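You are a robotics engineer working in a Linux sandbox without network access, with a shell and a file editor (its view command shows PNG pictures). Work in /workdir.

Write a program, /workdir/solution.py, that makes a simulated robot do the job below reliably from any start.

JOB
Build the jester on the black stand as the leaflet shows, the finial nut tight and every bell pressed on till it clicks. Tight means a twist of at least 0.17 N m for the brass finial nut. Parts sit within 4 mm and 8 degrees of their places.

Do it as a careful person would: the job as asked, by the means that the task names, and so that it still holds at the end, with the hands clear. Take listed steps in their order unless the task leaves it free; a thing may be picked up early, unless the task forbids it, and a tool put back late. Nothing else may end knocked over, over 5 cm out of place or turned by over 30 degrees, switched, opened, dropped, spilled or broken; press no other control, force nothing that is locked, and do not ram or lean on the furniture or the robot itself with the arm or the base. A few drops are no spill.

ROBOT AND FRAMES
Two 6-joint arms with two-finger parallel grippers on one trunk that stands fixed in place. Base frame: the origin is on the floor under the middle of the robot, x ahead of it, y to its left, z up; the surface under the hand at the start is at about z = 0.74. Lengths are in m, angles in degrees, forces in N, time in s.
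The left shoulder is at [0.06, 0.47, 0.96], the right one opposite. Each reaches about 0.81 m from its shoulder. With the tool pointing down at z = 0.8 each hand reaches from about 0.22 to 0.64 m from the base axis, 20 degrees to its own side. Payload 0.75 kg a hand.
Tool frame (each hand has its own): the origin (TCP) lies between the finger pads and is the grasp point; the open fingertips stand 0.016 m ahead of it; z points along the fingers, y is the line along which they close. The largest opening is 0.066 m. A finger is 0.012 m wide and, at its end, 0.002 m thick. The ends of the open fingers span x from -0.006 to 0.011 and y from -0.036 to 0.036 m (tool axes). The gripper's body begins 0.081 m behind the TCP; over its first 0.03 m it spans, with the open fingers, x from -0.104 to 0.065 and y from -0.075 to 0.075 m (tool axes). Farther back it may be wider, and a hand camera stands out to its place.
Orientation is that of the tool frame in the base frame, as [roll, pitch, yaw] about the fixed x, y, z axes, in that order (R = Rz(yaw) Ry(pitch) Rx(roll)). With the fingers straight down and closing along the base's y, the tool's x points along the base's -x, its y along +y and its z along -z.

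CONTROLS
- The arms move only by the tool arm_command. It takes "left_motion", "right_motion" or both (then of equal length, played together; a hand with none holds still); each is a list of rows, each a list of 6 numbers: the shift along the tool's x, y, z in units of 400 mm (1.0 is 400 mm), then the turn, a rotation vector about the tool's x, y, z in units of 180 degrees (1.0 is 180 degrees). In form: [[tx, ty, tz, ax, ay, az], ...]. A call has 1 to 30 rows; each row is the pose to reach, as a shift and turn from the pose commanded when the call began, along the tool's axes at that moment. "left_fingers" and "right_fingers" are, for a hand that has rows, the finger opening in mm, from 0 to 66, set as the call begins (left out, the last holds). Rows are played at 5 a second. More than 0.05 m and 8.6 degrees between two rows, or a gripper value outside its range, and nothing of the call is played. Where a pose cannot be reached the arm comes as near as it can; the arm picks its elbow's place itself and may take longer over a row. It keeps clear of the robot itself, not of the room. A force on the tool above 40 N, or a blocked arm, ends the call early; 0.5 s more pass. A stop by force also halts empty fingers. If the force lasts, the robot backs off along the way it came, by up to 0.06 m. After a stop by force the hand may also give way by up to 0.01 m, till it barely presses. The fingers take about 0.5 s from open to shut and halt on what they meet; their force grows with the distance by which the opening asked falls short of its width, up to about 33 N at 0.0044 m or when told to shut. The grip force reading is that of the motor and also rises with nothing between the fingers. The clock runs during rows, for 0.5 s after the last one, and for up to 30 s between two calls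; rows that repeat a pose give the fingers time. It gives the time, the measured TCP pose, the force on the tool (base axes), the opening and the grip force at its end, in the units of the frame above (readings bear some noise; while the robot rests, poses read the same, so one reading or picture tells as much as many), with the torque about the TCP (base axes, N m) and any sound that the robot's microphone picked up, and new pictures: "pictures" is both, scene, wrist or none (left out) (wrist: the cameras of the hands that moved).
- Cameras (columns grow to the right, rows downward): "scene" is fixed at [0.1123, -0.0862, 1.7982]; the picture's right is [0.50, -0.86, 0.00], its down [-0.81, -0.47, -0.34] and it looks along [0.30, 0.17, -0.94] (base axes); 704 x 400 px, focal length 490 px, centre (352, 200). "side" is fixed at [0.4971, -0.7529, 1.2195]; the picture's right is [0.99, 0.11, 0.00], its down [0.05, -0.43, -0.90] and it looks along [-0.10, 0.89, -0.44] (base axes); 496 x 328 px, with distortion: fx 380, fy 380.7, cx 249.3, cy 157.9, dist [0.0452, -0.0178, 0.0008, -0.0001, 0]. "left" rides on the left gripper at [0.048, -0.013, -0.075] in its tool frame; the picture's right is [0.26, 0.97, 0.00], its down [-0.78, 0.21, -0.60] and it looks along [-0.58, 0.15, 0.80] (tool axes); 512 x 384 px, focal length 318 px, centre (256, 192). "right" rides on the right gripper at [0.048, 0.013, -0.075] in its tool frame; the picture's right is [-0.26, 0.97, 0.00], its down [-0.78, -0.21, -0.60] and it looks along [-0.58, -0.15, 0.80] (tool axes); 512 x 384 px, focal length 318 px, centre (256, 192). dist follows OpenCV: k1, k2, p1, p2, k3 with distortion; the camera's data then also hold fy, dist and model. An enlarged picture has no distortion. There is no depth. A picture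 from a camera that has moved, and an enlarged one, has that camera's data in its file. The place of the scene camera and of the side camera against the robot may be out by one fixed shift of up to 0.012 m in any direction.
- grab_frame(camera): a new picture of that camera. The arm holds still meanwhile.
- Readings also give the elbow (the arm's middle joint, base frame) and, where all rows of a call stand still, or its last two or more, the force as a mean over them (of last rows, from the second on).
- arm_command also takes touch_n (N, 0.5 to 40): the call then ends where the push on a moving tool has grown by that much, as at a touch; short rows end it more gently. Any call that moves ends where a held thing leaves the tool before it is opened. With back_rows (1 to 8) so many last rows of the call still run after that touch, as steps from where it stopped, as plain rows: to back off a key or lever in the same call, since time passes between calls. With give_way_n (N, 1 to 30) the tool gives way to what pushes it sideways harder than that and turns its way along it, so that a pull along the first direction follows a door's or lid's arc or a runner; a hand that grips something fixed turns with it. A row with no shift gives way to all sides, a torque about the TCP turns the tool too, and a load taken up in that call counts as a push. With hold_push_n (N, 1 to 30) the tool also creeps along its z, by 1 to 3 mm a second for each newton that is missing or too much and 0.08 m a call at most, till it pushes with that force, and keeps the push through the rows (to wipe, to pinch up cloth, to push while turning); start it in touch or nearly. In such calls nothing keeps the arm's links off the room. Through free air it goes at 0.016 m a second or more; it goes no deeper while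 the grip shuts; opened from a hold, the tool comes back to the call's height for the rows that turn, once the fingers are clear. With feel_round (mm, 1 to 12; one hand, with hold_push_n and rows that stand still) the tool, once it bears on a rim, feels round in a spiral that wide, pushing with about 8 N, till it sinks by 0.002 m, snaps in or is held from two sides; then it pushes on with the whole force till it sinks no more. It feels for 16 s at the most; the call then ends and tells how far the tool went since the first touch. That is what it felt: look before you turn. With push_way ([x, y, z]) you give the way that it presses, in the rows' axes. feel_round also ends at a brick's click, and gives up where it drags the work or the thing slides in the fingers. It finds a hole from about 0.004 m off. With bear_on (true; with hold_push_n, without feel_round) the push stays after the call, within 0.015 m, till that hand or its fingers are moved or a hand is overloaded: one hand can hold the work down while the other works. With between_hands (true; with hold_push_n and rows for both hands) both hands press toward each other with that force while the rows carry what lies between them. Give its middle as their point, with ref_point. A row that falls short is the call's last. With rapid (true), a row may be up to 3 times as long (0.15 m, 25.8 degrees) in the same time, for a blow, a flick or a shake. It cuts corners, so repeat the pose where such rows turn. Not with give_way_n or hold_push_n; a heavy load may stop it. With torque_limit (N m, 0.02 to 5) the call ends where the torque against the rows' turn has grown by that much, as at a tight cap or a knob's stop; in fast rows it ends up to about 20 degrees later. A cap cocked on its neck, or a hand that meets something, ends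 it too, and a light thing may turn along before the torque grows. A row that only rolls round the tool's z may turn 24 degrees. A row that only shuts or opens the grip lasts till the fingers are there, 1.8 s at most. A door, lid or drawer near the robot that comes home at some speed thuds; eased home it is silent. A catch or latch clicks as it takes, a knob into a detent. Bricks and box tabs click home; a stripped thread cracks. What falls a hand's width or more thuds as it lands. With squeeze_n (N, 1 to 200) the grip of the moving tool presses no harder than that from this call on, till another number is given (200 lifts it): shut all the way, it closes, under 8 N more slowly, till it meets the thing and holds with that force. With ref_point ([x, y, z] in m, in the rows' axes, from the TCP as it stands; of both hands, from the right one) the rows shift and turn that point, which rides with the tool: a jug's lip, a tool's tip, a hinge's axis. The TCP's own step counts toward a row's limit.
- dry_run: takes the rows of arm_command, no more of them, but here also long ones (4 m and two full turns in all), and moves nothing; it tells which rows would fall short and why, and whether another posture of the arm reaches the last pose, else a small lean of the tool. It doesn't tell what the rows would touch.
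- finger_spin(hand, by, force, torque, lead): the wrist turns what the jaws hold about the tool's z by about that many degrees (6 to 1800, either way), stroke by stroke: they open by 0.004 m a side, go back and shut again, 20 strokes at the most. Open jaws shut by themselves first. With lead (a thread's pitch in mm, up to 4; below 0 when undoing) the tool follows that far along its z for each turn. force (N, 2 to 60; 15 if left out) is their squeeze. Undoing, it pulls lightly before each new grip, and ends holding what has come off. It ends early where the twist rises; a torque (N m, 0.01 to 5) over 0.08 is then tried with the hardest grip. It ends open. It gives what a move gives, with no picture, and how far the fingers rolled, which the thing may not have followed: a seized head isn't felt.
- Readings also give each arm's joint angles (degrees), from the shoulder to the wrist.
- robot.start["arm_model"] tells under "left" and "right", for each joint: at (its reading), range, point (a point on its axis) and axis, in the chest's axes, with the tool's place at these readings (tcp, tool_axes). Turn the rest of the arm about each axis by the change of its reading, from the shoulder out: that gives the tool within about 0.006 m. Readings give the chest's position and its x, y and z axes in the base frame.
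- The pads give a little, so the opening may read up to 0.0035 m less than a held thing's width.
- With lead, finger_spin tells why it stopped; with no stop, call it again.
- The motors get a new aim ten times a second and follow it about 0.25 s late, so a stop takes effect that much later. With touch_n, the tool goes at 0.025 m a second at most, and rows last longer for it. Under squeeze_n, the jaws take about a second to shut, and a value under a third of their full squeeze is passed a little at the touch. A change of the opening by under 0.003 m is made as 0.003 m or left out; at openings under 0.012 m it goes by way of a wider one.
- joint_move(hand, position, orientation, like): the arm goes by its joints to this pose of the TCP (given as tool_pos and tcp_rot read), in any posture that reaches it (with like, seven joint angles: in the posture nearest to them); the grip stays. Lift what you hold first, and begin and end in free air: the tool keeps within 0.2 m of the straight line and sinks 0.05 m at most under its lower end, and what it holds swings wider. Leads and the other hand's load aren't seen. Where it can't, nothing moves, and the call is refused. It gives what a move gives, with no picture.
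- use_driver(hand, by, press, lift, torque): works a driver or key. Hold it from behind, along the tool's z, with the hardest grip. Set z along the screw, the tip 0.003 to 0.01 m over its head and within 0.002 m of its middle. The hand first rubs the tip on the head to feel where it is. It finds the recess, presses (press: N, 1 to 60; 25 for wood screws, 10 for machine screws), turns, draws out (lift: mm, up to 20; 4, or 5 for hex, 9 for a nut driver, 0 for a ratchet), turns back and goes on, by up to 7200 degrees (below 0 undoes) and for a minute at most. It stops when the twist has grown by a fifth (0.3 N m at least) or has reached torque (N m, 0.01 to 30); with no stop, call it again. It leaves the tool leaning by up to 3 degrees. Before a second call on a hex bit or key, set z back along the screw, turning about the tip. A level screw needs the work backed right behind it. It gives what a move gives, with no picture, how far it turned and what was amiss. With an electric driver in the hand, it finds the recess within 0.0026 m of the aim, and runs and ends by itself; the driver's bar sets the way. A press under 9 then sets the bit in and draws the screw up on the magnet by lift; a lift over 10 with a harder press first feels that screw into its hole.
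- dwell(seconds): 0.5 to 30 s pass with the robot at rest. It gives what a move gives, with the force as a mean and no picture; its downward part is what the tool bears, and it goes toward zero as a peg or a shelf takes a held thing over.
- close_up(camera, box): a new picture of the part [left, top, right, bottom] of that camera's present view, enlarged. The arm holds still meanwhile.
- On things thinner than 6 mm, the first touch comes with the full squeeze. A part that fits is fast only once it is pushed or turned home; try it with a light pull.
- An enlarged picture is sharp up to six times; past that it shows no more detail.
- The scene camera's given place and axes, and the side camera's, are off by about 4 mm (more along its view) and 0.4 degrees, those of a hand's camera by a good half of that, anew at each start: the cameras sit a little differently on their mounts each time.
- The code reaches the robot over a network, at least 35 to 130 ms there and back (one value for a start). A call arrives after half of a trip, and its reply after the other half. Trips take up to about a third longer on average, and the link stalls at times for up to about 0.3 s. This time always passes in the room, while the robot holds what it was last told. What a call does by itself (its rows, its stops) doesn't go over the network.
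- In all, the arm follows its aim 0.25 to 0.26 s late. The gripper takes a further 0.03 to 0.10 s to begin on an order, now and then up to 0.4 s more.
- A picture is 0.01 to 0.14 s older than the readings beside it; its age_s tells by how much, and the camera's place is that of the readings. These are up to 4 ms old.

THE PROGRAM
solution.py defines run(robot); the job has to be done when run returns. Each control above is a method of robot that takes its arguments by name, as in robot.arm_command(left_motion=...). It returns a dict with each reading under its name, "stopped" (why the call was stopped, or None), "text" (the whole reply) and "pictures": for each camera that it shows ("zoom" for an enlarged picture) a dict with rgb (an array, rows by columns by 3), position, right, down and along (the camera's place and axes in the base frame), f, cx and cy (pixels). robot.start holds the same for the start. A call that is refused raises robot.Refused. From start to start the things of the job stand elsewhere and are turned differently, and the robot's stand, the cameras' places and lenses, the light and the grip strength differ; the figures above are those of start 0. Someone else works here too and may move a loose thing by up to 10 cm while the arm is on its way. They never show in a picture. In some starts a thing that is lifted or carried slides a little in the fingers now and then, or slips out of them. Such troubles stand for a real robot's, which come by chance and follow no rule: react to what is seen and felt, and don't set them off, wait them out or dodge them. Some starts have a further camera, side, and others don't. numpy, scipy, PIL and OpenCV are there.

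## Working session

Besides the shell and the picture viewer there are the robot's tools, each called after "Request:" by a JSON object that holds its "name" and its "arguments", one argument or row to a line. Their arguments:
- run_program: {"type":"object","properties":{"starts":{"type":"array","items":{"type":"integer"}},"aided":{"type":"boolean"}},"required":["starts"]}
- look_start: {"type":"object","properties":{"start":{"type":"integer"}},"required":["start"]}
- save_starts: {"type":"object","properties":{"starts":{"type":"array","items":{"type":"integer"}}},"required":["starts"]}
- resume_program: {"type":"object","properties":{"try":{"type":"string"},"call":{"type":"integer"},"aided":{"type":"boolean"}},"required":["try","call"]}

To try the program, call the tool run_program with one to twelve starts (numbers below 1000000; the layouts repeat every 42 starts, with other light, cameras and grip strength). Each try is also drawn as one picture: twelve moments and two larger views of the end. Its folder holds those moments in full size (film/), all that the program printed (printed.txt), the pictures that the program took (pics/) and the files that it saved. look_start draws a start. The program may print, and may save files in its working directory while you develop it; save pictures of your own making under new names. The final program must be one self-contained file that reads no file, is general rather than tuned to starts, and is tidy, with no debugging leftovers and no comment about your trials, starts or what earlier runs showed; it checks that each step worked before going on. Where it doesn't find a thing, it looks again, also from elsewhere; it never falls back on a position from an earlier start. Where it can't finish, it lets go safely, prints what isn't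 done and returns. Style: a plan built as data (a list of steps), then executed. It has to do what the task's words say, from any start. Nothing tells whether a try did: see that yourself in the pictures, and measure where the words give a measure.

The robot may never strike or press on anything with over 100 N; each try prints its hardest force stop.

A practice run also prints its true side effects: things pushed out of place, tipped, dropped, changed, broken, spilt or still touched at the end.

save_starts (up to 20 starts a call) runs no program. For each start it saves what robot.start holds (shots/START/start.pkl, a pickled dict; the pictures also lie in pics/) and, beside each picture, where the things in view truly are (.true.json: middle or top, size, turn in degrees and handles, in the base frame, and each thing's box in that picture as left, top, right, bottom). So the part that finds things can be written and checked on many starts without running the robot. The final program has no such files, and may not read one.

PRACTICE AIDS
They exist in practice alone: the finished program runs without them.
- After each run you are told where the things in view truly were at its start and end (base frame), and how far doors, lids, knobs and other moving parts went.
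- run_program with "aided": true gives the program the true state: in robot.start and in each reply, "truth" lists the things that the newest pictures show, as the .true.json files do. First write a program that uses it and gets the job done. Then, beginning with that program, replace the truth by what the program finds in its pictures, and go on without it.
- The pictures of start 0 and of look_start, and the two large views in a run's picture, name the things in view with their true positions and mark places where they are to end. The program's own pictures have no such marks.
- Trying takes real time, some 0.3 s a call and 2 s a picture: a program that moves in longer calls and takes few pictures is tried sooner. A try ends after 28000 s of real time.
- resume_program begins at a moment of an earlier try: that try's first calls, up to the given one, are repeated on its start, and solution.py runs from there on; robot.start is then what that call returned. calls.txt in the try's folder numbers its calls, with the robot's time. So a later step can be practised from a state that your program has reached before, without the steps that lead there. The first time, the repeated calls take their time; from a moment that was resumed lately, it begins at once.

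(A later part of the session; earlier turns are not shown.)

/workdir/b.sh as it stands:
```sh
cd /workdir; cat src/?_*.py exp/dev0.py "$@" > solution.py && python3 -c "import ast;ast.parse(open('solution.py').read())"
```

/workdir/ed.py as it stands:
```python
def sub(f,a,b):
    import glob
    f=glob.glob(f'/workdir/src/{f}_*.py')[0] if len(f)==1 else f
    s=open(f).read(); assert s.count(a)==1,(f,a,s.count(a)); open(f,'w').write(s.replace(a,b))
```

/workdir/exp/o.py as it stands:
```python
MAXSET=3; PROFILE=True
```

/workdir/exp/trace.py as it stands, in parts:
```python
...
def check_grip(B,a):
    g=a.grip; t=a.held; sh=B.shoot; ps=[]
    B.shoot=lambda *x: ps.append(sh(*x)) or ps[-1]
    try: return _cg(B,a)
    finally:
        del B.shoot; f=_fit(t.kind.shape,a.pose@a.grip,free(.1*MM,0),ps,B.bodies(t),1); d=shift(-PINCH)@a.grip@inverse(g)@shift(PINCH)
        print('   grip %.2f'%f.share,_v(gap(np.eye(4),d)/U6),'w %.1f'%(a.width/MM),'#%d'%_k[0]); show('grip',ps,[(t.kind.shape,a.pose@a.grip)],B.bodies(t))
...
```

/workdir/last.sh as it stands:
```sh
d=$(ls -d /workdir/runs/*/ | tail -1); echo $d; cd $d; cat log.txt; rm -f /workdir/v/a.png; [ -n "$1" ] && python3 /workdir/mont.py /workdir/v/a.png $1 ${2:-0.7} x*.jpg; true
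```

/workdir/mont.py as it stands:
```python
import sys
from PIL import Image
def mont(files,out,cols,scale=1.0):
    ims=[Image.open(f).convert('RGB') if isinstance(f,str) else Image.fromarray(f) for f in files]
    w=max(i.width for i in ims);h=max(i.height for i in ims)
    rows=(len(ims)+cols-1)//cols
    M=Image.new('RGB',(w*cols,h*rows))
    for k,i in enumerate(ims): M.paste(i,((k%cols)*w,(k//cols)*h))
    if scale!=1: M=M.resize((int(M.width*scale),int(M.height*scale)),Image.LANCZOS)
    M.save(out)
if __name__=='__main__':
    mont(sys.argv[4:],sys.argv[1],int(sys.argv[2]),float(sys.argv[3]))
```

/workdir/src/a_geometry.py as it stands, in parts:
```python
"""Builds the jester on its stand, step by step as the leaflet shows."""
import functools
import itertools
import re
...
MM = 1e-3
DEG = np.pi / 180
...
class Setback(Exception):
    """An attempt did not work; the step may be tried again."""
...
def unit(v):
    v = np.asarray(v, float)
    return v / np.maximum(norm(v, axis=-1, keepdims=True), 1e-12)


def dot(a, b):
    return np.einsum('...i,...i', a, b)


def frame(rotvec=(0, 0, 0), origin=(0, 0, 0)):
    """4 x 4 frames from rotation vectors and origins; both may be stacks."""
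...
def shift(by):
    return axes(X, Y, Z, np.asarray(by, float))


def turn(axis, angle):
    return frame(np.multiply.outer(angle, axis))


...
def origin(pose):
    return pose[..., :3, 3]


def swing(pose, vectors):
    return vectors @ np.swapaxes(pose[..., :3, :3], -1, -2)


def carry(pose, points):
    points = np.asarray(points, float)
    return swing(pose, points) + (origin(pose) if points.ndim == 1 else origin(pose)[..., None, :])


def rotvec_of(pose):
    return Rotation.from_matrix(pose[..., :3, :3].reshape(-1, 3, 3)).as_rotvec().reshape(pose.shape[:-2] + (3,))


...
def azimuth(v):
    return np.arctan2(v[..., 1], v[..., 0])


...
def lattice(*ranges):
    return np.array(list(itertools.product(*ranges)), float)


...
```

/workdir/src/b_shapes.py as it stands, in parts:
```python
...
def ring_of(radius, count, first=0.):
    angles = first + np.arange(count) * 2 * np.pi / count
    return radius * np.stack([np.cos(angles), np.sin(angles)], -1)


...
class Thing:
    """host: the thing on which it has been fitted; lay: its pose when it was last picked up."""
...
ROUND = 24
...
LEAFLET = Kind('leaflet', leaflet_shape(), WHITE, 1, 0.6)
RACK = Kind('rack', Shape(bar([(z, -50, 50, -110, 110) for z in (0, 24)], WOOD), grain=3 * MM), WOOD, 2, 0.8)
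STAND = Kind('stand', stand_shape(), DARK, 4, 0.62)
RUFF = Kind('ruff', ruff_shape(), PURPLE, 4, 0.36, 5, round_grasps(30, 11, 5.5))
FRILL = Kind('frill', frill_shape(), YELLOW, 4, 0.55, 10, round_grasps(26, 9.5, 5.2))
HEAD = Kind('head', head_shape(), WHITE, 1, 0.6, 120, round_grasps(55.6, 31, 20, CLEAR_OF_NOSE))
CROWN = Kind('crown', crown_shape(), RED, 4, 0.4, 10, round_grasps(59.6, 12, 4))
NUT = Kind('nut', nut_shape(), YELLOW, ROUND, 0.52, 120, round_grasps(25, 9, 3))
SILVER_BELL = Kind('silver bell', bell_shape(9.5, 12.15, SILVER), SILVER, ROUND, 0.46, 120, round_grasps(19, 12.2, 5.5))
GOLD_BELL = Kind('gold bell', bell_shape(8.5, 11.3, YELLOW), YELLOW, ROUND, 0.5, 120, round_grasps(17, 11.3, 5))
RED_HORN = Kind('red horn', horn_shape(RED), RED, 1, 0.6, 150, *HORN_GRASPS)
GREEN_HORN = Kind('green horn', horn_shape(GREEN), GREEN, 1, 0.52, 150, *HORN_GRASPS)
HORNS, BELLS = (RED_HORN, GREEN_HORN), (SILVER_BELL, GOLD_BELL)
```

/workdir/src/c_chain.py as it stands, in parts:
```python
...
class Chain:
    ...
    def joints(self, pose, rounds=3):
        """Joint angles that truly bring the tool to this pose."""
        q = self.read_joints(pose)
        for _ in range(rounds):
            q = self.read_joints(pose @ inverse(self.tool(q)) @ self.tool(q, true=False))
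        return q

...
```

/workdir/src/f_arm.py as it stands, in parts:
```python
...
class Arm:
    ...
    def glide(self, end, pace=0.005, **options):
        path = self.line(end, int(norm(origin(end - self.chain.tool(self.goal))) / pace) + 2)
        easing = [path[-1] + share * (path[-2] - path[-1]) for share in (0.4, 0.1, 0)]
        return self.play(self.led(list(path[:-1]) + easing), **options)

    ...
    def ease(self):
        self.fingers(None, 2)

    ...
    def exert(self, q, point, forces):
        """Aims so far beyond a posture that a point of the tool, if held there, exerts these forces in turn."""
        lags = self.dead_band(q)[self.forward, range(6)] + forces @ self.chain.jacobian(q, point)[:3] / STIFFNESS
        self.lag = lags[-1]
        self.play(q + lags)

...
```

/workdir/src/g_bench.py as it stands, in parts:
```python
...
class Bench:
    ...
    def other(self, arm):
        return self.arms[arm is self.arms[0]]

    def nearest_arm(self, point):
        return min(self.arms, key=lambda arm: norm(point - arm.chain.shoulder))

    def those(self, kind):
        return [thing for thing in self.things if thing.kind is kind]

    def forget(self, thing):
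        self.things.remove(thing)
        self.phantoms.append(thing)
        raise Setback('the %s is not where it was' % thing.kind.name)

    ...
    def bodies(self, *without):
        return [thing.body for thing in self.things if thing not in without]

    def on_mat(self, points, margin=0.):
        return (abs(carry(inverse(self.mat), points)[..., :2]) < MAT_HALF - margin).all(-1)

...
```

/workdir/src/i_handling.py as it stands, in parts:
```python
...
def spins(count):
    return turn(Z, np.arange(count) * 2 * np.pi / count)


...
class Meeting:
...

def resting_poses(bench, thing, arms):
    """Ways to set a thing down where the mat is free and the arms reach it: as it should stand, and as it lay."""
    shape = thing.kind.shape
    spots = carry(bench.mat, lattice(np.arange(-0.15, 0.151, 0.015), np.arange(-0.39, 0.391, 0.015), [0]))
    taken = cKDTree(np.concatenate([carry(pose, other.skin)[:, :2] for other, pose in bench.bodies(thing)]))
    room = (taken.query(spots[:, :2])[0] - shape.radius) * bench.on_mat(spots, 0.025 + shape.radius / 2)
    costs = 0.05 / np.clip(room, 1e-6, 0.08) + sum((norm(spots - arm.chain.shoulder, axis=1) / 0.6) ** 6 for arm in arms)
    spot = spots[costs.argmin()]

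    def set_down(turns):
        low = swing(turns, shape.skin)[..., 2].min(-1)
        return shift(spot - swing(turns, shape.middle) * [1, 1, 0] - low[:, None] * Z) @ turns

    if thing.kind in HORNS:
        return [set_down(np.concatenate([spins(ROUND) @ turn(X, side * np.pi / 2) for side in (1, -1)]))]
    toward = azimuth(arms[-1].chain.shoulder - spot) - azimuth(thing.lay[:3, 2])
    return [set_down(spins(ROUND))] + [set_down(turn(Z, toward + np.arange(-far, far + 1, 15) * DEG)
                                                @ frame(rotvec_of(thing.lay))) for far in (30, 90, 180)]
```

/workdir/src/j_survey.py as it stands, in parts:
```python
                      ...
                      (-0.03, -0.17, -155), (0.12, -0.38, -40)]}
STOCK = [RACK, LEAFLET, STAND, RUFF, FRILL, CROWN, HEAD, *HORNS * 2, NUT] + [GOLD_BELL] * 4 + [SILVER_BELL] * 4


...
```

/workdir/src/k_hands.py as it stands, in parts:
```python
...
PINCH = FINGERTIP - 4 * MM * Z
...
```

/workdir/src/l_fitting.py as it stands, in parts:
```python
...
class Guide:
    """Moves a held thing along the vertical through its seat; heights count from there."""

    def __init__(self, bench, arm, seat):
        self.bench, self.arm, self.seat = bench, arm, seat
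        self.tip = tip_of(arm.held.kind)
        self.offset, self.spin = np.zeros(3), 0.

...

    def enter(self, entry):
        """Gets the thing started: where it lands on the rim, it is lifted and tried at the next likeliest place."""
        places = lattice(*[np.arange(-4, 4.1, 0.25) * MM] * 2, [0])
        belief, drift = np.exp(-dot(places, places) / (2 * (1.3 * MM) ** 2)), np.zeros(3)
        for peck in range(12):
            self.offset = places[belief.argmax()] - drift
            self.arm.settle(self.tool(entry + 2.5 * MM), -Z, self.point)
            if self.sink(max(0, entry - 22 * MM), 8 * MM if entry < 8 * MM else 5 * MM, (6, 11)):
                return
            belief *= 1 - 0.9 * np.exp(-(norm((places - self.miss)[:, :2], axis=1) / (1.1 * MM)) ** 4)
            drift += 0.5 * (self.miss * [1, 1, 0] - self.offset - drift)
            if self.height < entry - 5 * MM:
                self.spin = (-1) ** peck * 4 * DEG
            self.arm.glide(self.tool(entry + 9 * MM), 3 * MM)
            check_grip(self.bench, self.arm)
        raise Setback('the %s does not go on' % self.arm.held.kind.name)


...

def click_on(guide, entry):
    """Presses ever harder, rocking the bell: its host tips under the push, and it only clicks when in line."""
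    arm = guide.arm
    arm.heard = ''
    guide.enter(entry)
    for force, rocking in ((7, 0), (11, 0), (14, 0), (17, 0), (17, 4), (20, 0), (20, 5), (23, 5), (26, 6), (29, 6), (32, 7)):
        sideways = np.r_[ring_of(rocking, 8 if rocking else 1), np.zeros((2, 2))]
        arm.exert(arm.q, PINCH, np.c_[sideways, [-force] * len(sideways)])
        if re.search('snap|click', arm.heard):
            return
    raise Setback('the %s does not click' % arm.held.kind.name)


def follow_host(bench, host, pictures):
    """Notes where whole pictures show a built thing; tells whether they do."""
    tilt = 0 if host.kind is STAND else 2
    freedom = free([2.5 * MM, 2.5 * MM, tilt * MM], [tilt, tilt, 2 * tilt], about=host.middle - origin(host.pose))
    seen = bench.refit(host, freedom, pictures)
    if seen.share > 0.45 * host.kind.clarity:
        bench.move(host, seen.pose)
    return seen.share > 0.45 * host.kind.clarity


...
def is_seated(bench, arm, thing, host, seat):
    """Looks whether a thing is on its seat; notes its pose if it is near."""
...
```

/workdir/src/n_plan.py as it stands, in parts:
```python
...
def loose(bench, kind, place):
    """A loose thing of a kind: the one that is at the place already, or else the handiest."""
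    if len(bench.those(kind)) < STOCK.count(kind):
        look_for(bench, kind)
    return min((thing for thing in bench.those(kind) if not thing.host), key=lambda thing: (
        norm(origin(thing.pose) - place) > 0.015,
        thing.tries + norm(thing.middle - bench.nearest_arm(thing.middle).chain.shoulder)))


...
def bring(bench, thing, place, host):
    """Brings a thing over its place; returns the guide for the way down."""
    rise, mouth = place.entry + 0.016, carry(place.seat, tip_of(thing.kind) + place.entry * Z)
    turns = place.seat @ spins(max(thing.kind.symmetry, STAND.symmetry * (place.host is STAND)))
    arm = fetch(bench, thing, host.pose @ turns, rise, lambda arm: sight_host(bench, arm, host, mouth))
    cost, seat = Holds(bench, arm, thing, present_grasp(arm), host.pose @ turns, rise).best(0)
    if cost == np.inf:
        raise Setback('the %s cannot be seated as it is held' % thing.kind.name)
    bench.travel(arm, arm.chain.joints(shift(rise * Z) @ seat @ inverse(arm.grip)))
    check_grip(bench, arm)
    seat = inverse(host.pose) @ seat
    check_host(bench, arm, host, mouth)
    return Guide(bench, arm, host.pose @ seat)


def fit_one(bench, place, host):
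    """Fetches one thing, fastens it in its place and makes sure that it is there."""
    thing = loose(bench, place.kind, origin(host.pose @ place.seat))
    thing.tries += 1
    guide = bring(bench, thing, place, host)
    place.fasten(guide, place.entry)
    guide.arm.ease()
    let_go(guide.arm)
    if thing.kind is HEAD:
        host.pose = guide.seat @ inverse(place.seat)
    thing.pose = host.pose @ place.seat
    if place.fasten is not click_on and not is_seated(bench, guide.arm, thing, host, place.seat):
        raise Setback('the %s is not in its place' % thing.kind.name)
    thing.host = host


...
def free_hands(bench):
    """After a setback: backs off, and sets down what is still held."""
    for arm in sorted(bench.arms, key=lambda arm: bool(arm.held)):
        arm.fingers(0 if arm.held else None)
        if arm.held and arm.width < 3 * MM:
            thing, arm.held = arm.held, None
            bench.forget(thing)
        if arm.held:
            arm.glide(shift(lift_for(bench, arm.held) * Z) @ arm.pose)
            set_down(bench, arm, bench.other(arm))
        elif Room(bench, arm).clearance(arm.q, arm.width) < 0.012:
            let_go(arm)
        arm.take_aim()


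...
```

```bash
cd /workdir && python3 - <<'EOF'
from ed import sub
s=open('src/i_handling.py').read()
a=s.index('def resting_poses(')
s=s[:a]+'''def resting_poses(bench, thing, arms):
    """Sets of poses for setting a thing down where the mat is free and the arms reach it, the best first."""
    shape = thing.kind.shape
    spots = carry(bench.mat, lattice(np.arange(-0.15, 0.151, 0.015), np.arange(-0.39, 0.391, 0.015), [0]))
    taken = cKDTree(np.concatenate([carry(pose, other.skin)[:, :2] for other, pose in bench.bodies(thing)]))
    room = (taken.query(spots[:, :2])[0] - shape.radius) * bench.on_mat(spots, 0.025 + shape.radius / 2)
    costs = 0.05 / np.clip(room, 1e-6, 0.08) + sum((norm(spots - arm.chain.shoulder, axis=1) / 0.6) ** 6 for arm in arms)
    for lifts in ([0, 3 * MM], [0, 3 * MM], [6 * MM, 12 * MM], [12 * MM, 25 * MM]):
        spot = spots[costs.argmin()]
        costs[norm(spots - spot, axis=1) < 0.05] += 1
        toward = azimuth(arms[-1].chain.shoulder - spot) - azimuth(thing.lay[:3, 2])
        sides = turn(X, np.array([90, -90] if thing.kind in HORNS else [0]) * DEG)
        as_it_lay = [turn(Z, toward + np.arange(-far, far + 1, 15) * DEG) @ frame(rotvec_of(thing.lay)) for far in (30, 90, 180)]
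        for turns, lift in itertools.product([np.concatenate(spins(ROUND) @ sides[:, None])] + as_it_lay, lifts):
            low = swing(turns, shape.skin)[..., 2].min(-1) - lift
            yield shift(spot - swing(turns, shape.middle) * [1, 1, 0] - low[:, None] * Z) @ turns
'''
open('src/i_handling.py','w').write(s)
EOF
sh b.sh exp/trace.py exp/o.py
```

```text
(no output)
```

Request:
{"name": "resume_program", "arguments": {
  "try": "028_start7",
  "call": 1267,
  "aided": true
}}

```text
start 7: the program ran to its end; ended at 3304 s after 435 calls; force stops 1, the hardest at 40 N; side effects: none; picture: runs/031_start7/film.png
truly, at the start (base frame, m): black jester stand middle [0.456, 0.098, 0.827], turned -46.0 degrees; purple ruff middle [0.506, 0.313, 0.757], turned -46.0 degrees; yellow frill middle [0.426, 0.488, 0.755], turned -81.0 degrees; masked jester head middle [0.359, 0.325, 0.777], turned -46.0 degrees; harlequin crown middle [0.368, 0.234, 0.76], turned -71.0 degrees; red horn middle [0.522, -0.068, 0.796], turned -1.0 degrees; green horn middle [0.576, -0.039, 0.756], turned -52.0 degrees; red horn middle [0.592, 0.028, 0.753], turned 68.0 degrees; green horn middle [0.573, -0.163, 0.756], turned -48.0 degrees; brass finial nut middle [0.332, 0.491, 0.762], turned 100.0 degrees; silver bell middle [0.496, -0.357, 0.749], turned 91.0 degrees; gold bell middle [0.416, -0.217, 0.759], turned -69.0 degrees; silver bell middle [0.308, -0.072, 0.76], turned 3.0 degrees; gold bell middle [0.337, -0.023, 0.759], turned -89.0 degrees; silver bell middle [0.298, -0.153, 0.76], turned 83.0 degrees; gold bell middle [0.313, 0.063, 0.759], turned 103.0 degrees
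truly, at the end (base frame, m): black jester stand middle [0.452, 0.102, 0.827], turned -47.0 degrees; purple ruff middle [0.452, 0.102, 0.795], turned -136.0 degrees; yellow frill middle [0.452, 0.102, 0.809], turned 133.0 degrees; masked jester head middle [0.452, 0.102, 0.844], turned -47.0 degrees; harlequin crown middle [0.452, 0.102, 0.883], turned -138.0 degrees; red horn middle [0.479, 0.072, 0.916], turned -48.0 degrees; green horn middle [0.421, 0.075, 0.917], turned -138.0 degrees; red horn middle [0.424, 0.132, 0.917], turned 132.0 degrees; green horn middle [0.482, 0.13, 0.917], turned 42.0 degrees; brass finial nut middle [0.452, 0.102, 0.907], turned 49.0 degrees; silver bell middle [0.395, 0.103, 0.802], turned 150.0 degrees; gold bell middle [0.332, -0.164, 0.758], turned 12.0 degrees; silver bell middle [0.453, 0.159, 0.802], turned 31.0 degrees; gold bell middle [0.404, 0.061, 0.963], turned -74.0 degrees; silver bell middle [0.509, 0.101, 0.802], turned 71.0 degrees; gold bell middle [0.499, 0.145, 0.963], turned 162.0 degrees
```

```bash
cd /workdir && sh last.sh 4 0.5 | cut -c1-170 | grep -v Done
```

```text
/workdir/runs/031_start7/
   0 RESUME /workdir/runs/028_start7/ck_1267.pkl 0.0
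1267 FIT red horn t 2446 real 0
1277    inspect red horn 0.55 [594.9 30.9 752.2] moved 1.0 tilt 78 #0
1277   take right red horn cost 1.0 w 17/22 lean 41 tilt 30 [0.1 0.8 16.6]
1286    close_on red horn 0.66 [-0.0 -0.2 0.1 0.6 0.3 0.3] #1
1291    shut w 16.9 [0.1 -0.0 0.3]
1294    grip 0.68 [-0.2 0.1 -0.2 2.9 1.0 1.1] w 16.6 #2
1294   set_down
1311    inspect red horn 0.68 [336.3 -123.7 756.2] moved 2.6 tilt 90 #3
1321    follow_host crown 0.29 [0.5 -0.2 -0.0 0.3 -0.4 0.7] #4
1321    sight crown 0.58 [0.1 -0.1 0.5 0.3 -0.4 0.7] #5
1321   take left red horn cost 0.8 w 14/24 lean 34 tilt 3 [15.7 0.2 34.4]
1326    close_on red horn 0.01 [2.1 1.4 0.1 -0.1 -0.1 0.6] #6
1326 Setback: the red horn has moved
1326 CHECKPOINT 1326 setback
1326   free_hands
1330 FIT red horn t 2596 real 116
1341    inspect red horn 0.01 [336.3 -123.7 756.2] moved 0.0 tilt 90 #7
1341 Setback: the red horn is not where it was
1341 CHECKPOINT 1341 setback
1341   free_hands
1345 FIT red horn t 2623 real 135
1345   look_for
1366    inspect red horn 0.67 [391.2 -131.1 756.3] moved 0.2 tilt 90 #8
1378    follow_host crown 0.32 [0.1 -0.1 0.2 -0.4 -0.4 -0.1] #9
1378    sight crown 0.50 [0.0 -0.1 0.4 -0.4 -0.4 -0.1] #10
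1378   take right red horn cost 0.9 w 17/27 lean 19 tilt 2 [0.2 -0.1 9.9]
1385    close_on red horn 0.75 [0.1 0.0 0.1 0.0 0.1 0.0] #11
1389    shut w 16.9 [-0.1 -0.0 0.5]
1392    grip 0.68 [0.9 0.2 0.1 -3.5 2.1 1.9] w 16.9 #12
1392   hand_over
1395    grip 0.64 [0.6 0.1 -0.7 -0.4 1.6 -0.4] w 16.9 #13
1395   take left red horn cost 0.8 w 13/21 lean 25 tilt 25 [27.8 -0.1 41.8]
1401    close_on red horn 0.62 [-0.9 0.5 0.6 0.2 -1.4 -0.8] #14
1408    shut w 11.9 [-0.1 -0.0 -0.0]
1411    grip 0.54 [0.1 -0.7 0.3 -2.4 -0.1 -0.3] w 11.9 #15
1417    grip 0.50 [0.1 -0.1 0.0 -0.4 0.2 0.7] w 11.9 #16
1418    check_host crown 0.18 [-0.4 0.8 -0.0 0.0 0.0 -0.0] #17
1426     press 6 [-1.6 2.4 9.6] F [0.3 2.3 2.0]
1429     press 6 [-1.3 1.7 -0.3] F [-1.1 2.6 4.9]
1429    sink [0.7 0.9 20.8] -> [-1.3 1.7 -0.3] True F [-1.1 2.6 4.9] lean 32
1429    sink [-1.3 1.7 -0.3] -> [-1.3 1.7 -0.3] True F [-1.1 2.6 4.9] lean 32
1430     press 6 [-1.0 2.2 -0.5] F [2.5 -5.6 15.2]
1431     press 12 [-1.0 2.2 -0.4] F [3.6 -6.6 20.6]
1443    follow_host crown 0.15 [0.3 -0.2 -0.7 0.3 0.2 -1.0] #18
1443    is_seated red horn 0.44 [-0.1 0.3 0.5 -0.7 -1.6 -0.5] #19
1444 CHECKPOINT 1444 red horn
1444 FIT gold bell t 2818 real 311
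1455    inspect gold bell 0.46 [317.8 -270.8 760.2] moved 0.7 tilt 0 #20
1463    follow_host red horn 0.46 [0.2 -0.7 -0.6 -0.3 1.6 -2.2] #21
1463    sight red horn 0.47 [0.2 -0.6 -1.4 -0.3 1.6 -2.2] #22
1463   take right gold bell cost 1.2 w 17/27 lean 45 tilt 0 [0.0 -0.1 11.4]
1469    close_on gold bell 0.42 [-0.4 -0.2 0.1 -0.7 -0.9 0.0] #23
1474    shut w 15.5 [0.2 -0.0 -0.1]
1477    grip 0.56 [-0.2 -0.2 0.1 0.2 -2.9 -0.6] w 15.5 #24
1481    grip 0.61 [-0.1 0.0 0.2 0.4 -0.3 -0.3] w 15.5 #25
1482    check_host red horn 0.45 [-0.3 0.3 0.2 0.0 -0.0 -0.0] #26
1487    sink [0.2 -0.2 6.3] -> [0.8 0.7 1.1] True F [2.5 2.0 3.3] lean 41
1488     push [0.0 0.0 -7.0] [3.9 -4.4 -4.1] F [2.8 1.2 9.9]
1489     push [0.0 0.0 -11.0] [1.2 -2.4 -2.3] F [5.5 5.5 16.1]
1490    >> 1490 heard: snap
1490     push [0.0 0.0 -14.0] [-1.1 -1.7 -2.1] F [-0.8 -0.4 16.4]
1494 CHECKPOINT 1494 gold bell
1494 FIT gold bell t 2909 real 400
1503    inspect gold bell 0.47 [419.5 -215.7 760.0] moved 0.3 tilt 1 #27
1503   take right gold bell cost 0.0 w 17/27 lean 1 tilt 0 [0.0 0.0 9.0]
1508    close_on gold bell 0.52 [-0.2 -0.1 0.0 0.4 -0.5 -0.0] #28
1516    shut w 15.8 [-0.3 -0.0 0.0]
1519    grip 0.47 [-0.5 -0.2 0.4 -0.1 0.2 0.1] w 15.5 #29
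1519   set_down
1534    inspect gold bell 0.43 [319.7 -109.1 760.2] moved 0.6 tilt 1 #30
1544    follow_host green horn 0.56 [-0.3 0.6 -0.4 1.7 1.7 1.6] #31
1544    sight green horn 0.43 [-0.4 0.7 -0.8 1.7 1.7 1.6] #32
1544   take left gold bell cost 0.2 w 17/27 lean 23 tilt 0 [0.1 -0.2 10.6]
1549    close_on gold bell 0.42 [-0.2 -0.2 0.0 0.6 0.3 0.0] #33
1558    shut w 15.5 [-0.8 0.0 0.1]
1561    grip 0.39 [-0.3 -0.2 0.5 -0.1 0.9 0.1] w 15.5 #34
1564    grip 0.42 [-0.0 -0.0 0.0 0.1 0.3 -0.2] w 15.5 #35
1565    check_host green horn 0.43 [-0.1 -0.1 0.1 -0.0 0.0 -0.0] #36
1571    sink [-0.4 -0.7 6.4] -> [-0.7 -0.7 0.3] True F [2.2 -1.4 3.5] lean 21
1572     push [0.0 0.0 -7.0] [1.3 2.1 -1.2] F [2.9 0.5 9.3]
1573     push [0.0 0.0 -11.0] [1.5 3.6 -1.7] F [6.5 -1.4 14.3]
1574     push [0.0 0.0 -14.0] [0.5 2.6 -1.9] F [7.1 -2.6 19.1]
1575     push [0.0 0.0 -17.0] [-0.0 2.5 -1.1] F [6.1 -2.7 20.6]
1576     push [4.0 0.0 -17.0] [-0.4 2.3 -2.5] F [3.6 -0.7 20.6]
1577     push [0.0 0.0 -20.0] [0.3 2.6 -1.8] F [9.4 -3.8 26.6]
1578     push [5.0 0.0 -20.0] [-1.0 2.1 -3.1] F [6.0 -3.1 24.0]
1579     push [5.0 0.0 -23.0] [-6.7 -4.7 -4.2] F [1.8 -4.1 22.1]
1580    >> 1580 stopped in row 6 (left hand): the force on the tool passed its limit at 40 N (the readings are from after the stop); the commanded pose is now the measure
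1580 Setback: the left arm was stopped: stopped in row 6 (left hand): the force on the tool passed its limit at 40 N (the readings are from after the stop); the commanded
1580 CHECKPOINT 1580 setback
1580   free_hands
1584   set_down
1592 FIT gold bell t 3093 real 575
1602    inspect gold bell 0.50 [315.8 64.0 760.2] moved 0.7 tilt 0 #37
1610    follow_host green horn 0.51 [1.1 1.3 0.6 0.3 0.4 2.9] #38
1610    sight green horn 0.36 [0.8 1.2 -0.3 0.3 0.4 2.9] #39
1610   take left gold bell cost 0.1 w 17/27 lean 15 tilt 0 [0.3 0.0 10.2]
1616    close_on gold bell 0.44 [-0.1 0.1 0.0 0.0 -0.1 0.0] #40
1622    shut w 15.1 [0.5 0.0 -0.1]
1625    grip 0.33 [-0.7 -0.3 0.3 -0.2 0.4 -0.1] w 15.1 #41
1629    grip 0.42 [-0.1 0.0 0.2 0.2 -0.1 -0.2] w 15.1 #42
1630    check_host green horn 0.43 [0.5 -0.2 0.1 0.0 -0.0 -0.0] #43
1635    sink [-0.4 0.0 6.6] -> [-0.0 -0.3 0.7] True F [1.4 -2.0 3.2] lean 13
1636     push [0.0 0.0 -7.0] [0.3 -0.1 -0.7] F [6.2 -3.4 13.9]
1637    >> 1637 heard: snap
1637     push [0.0 0.0 -11.0] [-0.1 0.5 -1.2] F [7.6 -4.3 17.9]
1641 CHECKPOINT 1641 gold bell
1641 FIT gold bell t 3186 real 651
1651    inspect gold bell 0.40 [340.1 -21.9 760.3] moved 0.8 tilt 1 #44
1662    follow_host green horn 0.39 [2.1 -0.2 -0.7 0.3 1.2 1.0] #45
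1662    sight green horn 0.31 [1.8 -0.1 -0.4 0.3 1.2 1.0] #46
1662   take left gold bell cost 0.1 w 17/27 lean 15 tilt 1 [0.2 -0.3 10.2]
1667    close_on gold bell 0.46 [0.1 -0.1 -0.0 0.5 0.1 -0.1] #47
1674    shut w 15.5 [0.2 -0.0 -0.1]
1677    grip 0.35 [0.1 -0.3 0.6 -0.5 1.8 0.2] w 15.5 #48
1681    grip 0.45 [-0.0 -0.0 -0.0 0.4 -0.9 0.0] w 15.5 #49
1682    check_host green horn 0.33 [-0.1 0.0 0.6 0.0 -0.0 0.0] #50
1686    sink [-0.1 -0.0 7.3] -> [-0.0 -0.0 0.3] True F [1.8 -1.7 3.0] lean 16
1687     push [0.0 0.0 -7.0] [-2.6 -1.0 -2.3] F [0.7 -2.7 8.9]
1688    >> 1688 heard: snap
1688     push [0.0 0.0 -11.0] [-3.6 -1.4 -3.1] F [3.1 -6.4 15.4]
1692 CHECKPOINT 1692 gold bell
1692 FIT gold bell t 3286 real 738
1702    inspect gold bell 0.00 [321.2 -109.0 759.0] moved 0.0 tilt 0 #51
1702 Setback: the gold bell is not where it was
1702 CHECKPOINT 1702 setback
1702 END real 751 cpu 86
```

```bash
cd /workdir && python3 - <<'EOF'
from ed import sub
s=open('src/l_fitting.py').read()
a=s.index('def click_on('); b=s.index('def follow_host(')
s=s[:a]+'''def press_bell(guide, hardest):
    """Presses ever harder, toward the host's own seat and tipping along with it; tells whether the bell clicked."""
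    arm, start = guide.arm, guide.arm.pose
    pinch = carry(start, PINCH)
    lever = pinch - origin(guide.host.pose)
    way = -Z - 0.5 * unit(lever)[2] * unit(lever * [1, 1, 0])
    for force, rocking in [(force, 0) for force in range(7, hardest + 1, 3)] + [(hardest - 2, 4)]:
        moved = carry(arm.pose, PINCH) - pinch
        tool = frame(np.cross(lever, moved) / dot(lever, lever), pinch + moved * Z) @ shift(-pinch) @ start
        sideways = np.r_[ring_of(rocking, 8 if rocking else 1), np.zeros((2, 2))] @ [X, Y]
        arm.exert(arm.chain.joints(tool), PINCH, force * way + sideways)
        if re.search('snap|click', arm.heard):
            return True
    return False


def click_on(guide, entry):
    guide.arm.heard = ''
    for hardest in (19, 25, 28):
        guide.enter(entry)
        if press_bell(guide, hardest):
            return
        guide.arm.ease()
        guide.lift(entry)
    raise Setback('the %s does not click' % guide.arm.held.kind.name)


'''+s[b:]
open('src/l_fitting.py','w').write(s)
sub('l','''    def __init__(self, bench, arm, seat):
        self.bench, self.arm, self.seat = bench, arm, seat
''','''    def __init__(self, bench, arm, host, seat):
        self.bench, self.arm, self.host, self.seat = bench, arm, host, host.pose @ seat
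''')
sub('l','''            self.arm.glide(self.tool(entry + 9 * MM), 3 * MM)
            check_grip(self.bench, self.arm)
''','''            self.lift(entry)
''')
sub('l','''    def enter(self, entry):''','''    def lift(self, entry):
        self.arm.glide(self.tool(entry + 9 * MM), 3 * MM)
        check_grip(self.bench, self.arm)

    def enter(self, entry):''')
sub('n','return Guide(bench, arm, host.pose @ seat)','return Guide(bench, arm, host, seat)')
sub('n','''def fit_one(bench, place, host):
    """Fetches one thing, fastens it in its place and makes sure that it is there."""
''','''def fell_into_place(bench, place, host):
    """Looks whether a thing that was lost over its place is there; tells whether that leaves nothing to do."""
    seat = origin(host.pose @ place.seat)
    lost = [thing for thing in bench.phantoms if thing.kind is place.kind and norm((origin(thing.pose) - seat)[:2]) < 0.04]
    if lost and bench.misses(place.kind) and is_seated(bench, bench.nearest_arm(seat), lost[-1], host, place.seat):
        bench.phantoms.remove(lost[-1])
        bench.things.append(Thing(place.kind, lost[-1].pose, None if place.fasten is click_on else host))
        return place.fasten is not click_on
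    return False


def fit_one(bench, place, host):
    """Fetches one thing, fastens it in its place and makes sure that it is there."""
    if fell_into_place(bench, place, host):
        return
''')
sub('n','if len(bench.those(kind)) < STOCK.count(kind):','if bench.misses(kind):')
sub('g','''    def forget(self, thing):''','''    def misses(self, kind):
        return len(self.those(kind)) < STOCK.count(kind)

    def forget(self, thing):''')
sub('j','''STOCK = [RACK, LEAFLET, STAND, RUFF, FRILL, CROWN, HEAD, *HORNS * 2, NUT] + [GOLD_BELL] * 4 + [SILVER_BELL] * 4
''','')
sub('b','''HORNS, BELLS = (RED_HORN, GREEN_HORN), (SILVER_BELL, GOLD_BELL)
''','''HORNS, BELLS = (RED_HORN, GREEN_HORN), (SILVER_BELL, GOLD_BELL)
STOCK = [RACK, LEAFLET, STAND, RUFF, FRILL, CROWN, HEAD, *HORNS * 2, NUT] + [GOLD_BELL] * 4 + [SILVER_BELL] * 4
''')
sub('n','''            set_down(bench, arm, bench.other(arm))
''','''            with contextlib.suppress(Setback):
                check_grip(bench, arm)
            set_down(bench, arm, bench.other(arm))
''')
sub('a','import functools\n','import contextlib\nimport functools\n')
EOF
echo "MAXSET=4" > exp/o.py; sh b.sh exp/trace.py exp/o.py
```

```text
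(no output)
```

Request:
{"name": "resume_program", "arguments": {
  "try": "031_start7",
  "call": 1444,
  "aided": true
}}

```text
start 7: the program ran to its end; ended at 3650 s after 341 calls; force stops 0; side effects: none; picture: runs/032_start7/film.png
truly, at the start (base frame, m): black jester stand middle [0.456, 0.098, 0.827], turned -46.0 degrees; purple ruff middle [0.506, 0.313, 0.757], turned -46.0 degrees; yellow frill middle [0.426, 0.488, 0.755], turned -81.0 degrees; masked jester head middle [0.359, 0.325, 0.777], turned -46.0 degrees; harlequin crown middle [0.368, 0.234, 0.76], turned -71.0 degrees; red horn middle [0.522, -0.068, 0.796], turned -1.0 degrees; green horn middle [0.576, -0.039, 0.756], turned -52.0 degrees; red horn middle [0.592, 0.028, 0.753], turned 68.0 degrees; green horn middle [0.573, -0.163, 0.756], turned -48.0 degrees; brass finial nut middle [0.332, 0.491, 0.762], turned 100.0 degrees; silver bell middle [0.496, -0.357, 0.749], turned 91.0 degrees; gold bell middle [0.416, -0.217, 0.759], turned -69.0 degrees; silver bell middle [0.308, -0.072, 0.76], turned 3.0 degrees; gold bell middle [0.337, -0.023, 0.759], turned -89.0 degrees; silver bell middle [0.298, -0.153, 0.76], turned 83.0 degrees; gold bell middle [0.313, 0.063, 0.759], turned 103.0 degrees
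truly, at the end (base frame, m): black jester stand middle [0.45, 0.102, 0.827], turned -49.0 degrees; purple ruff middle [0.45, 0.102, 0.795], turned -138.0 degrees; yellow frill middle [0.45, 0.102, 0.809], turned 131.0 degrees; masked jester head middle [0.45, 0.102, 0.844], turned -49.0 degrees; harlequin crown middle [0.45, 0.102, 0.883], turned -140.0 degrees; red horn middle [0.476, 0.07, 0.917], turned -50.0 degrees; green horn middle [0.418, 0.076, 0.917], turned -140.0 degrees; red horn middle [0.398, -0.106, 0.756], turned 80.0 degrees; green horn middle [0.481, 0.128, 0.916], turned 40.0 degrees; brass finial nut middle [0.45, 0.102, 0.907], turned 47.0 degrees; silver bell middle [0.393, 0.105, 0.802], turned 148.0 degrees; gold bell middle [0.498, 0.143, 0.963], turned -27.0 degrees; silver bell middle [0.453, 0.159, 0.802], turned 29.0 degrees; gold bell middle [0.337, -0.023, 0.759], turned -89.0 degrees; silver bell middle [0.507, 0.099, 0.802], turned 69.0 degrees; gold bell middle [0.401, 0.062, 0.963], turned 116.0 degrees
```

```bash
cd /workdir && sh last.sh 4 0.5 | cut -c1-170 | grep "FIT\|sink\|push\|Setb\|>>\|END\|RESUME\|Trace\|Error"
```

```text
   0 RESUME /workdir/runs/031_start7/ck_1444.pkl 0.1999999999998181
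1444 FIT gold bell t 2818 real 208
1489    sink [-0.3 -0.1 6.1] -> [-0.4 0.5 1.0] True F [1.4 2.0 3.9] lean 46
1490     push [-2.0 2.3 -7.0] [0.7 -1.5 -1.4] F [4.4 0.5 10.1]
1491     push [-2.8 3.3 -10.0] [1.3 -1.2 -1.1] F [8.4 1.9 16.3]
1492    >> 1492 heard: snap
1492     push [-3.7 4.3 -13.0] [-0.1 -1.4 -2.0] F [11.3 2.3 19.4]
1496 FIT gold bell t 2912 real 296
1570    sink [0.2 -0.1 8.0] -> [-0.2 -1.2 0.8] True F [2.1 -1.0 3.2] lean 22
1571     push [-2.4 -1.8 -7.0] [0.2 0.7 -0.9] F [5.5 0.7 10.9]
1572     push [-3.5 -2.6 -10.0] [-0.0 1.3 -0.6] F [9.0 0.2 17.5]
1573     push [-4.5 -3.4 -13.0] [0.3 0.5 -0.5] F [12.2 -0.3 21.8]
1574    >> 1574 heard: snap
1574     push [-5.5 -4.2 -16.0] [-1.0 0.3 -1.4] F [11.6 1.6 22.4]
1578 FIT gold bell t 3054 real 422
1621    sink [0.3 -0.2 6.8] -> [0.3 -0.4 -0.0] True F [2.6 -4.1 6.2] lean 9
1622     push [2.3 2.0 -7.0] [0.5 -0.1 -0.3] F [2.9 -6.9 14.7]
1623     push [3.3 2.8 -10.0] [-1.6 -0.7 -1.3] F [-1.7 -5.5 14.3]
1624    >> 1624 heard: snap
1624     push [4.3 3.6 -13.0] [-2.1 -0.4 -1.9] F [0.5 -11.2 20.9]
1628 FIT gold bell t 3141 real 513
1657 Setback: the red horn is not where it was
1661 FIT gold bell t 3252 real 698
1689 Setback: the red horn is not where it was
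1693 FIT gold bell t 3342 real 805
1721 Setback: the red horn is not where it was
1725 FIT gold bell t 3458 real 974
1753 Setback: the red horn is not where it was
1757 FIT gold bell t 3572 real 1145
1785 Setback: the red horn is not where it was
1785 END real 1316 cpu 496
```

```bash
cd /workdir && echo "MAXSET=10" > exp/o.py; sh b.sh exp/trace.py exp/o.py; df -h /workdir | tail -1; du -sh runs; (while true; do free -m | sed -n 2p >> /tmp/mem.log; uptime >> /tmp/mem.log; sleep 120; done > /dev/null 2>&1 &) 
```

```text
/dev/vda        252G  3.4G   78G   5% /
1.8G	runs
```

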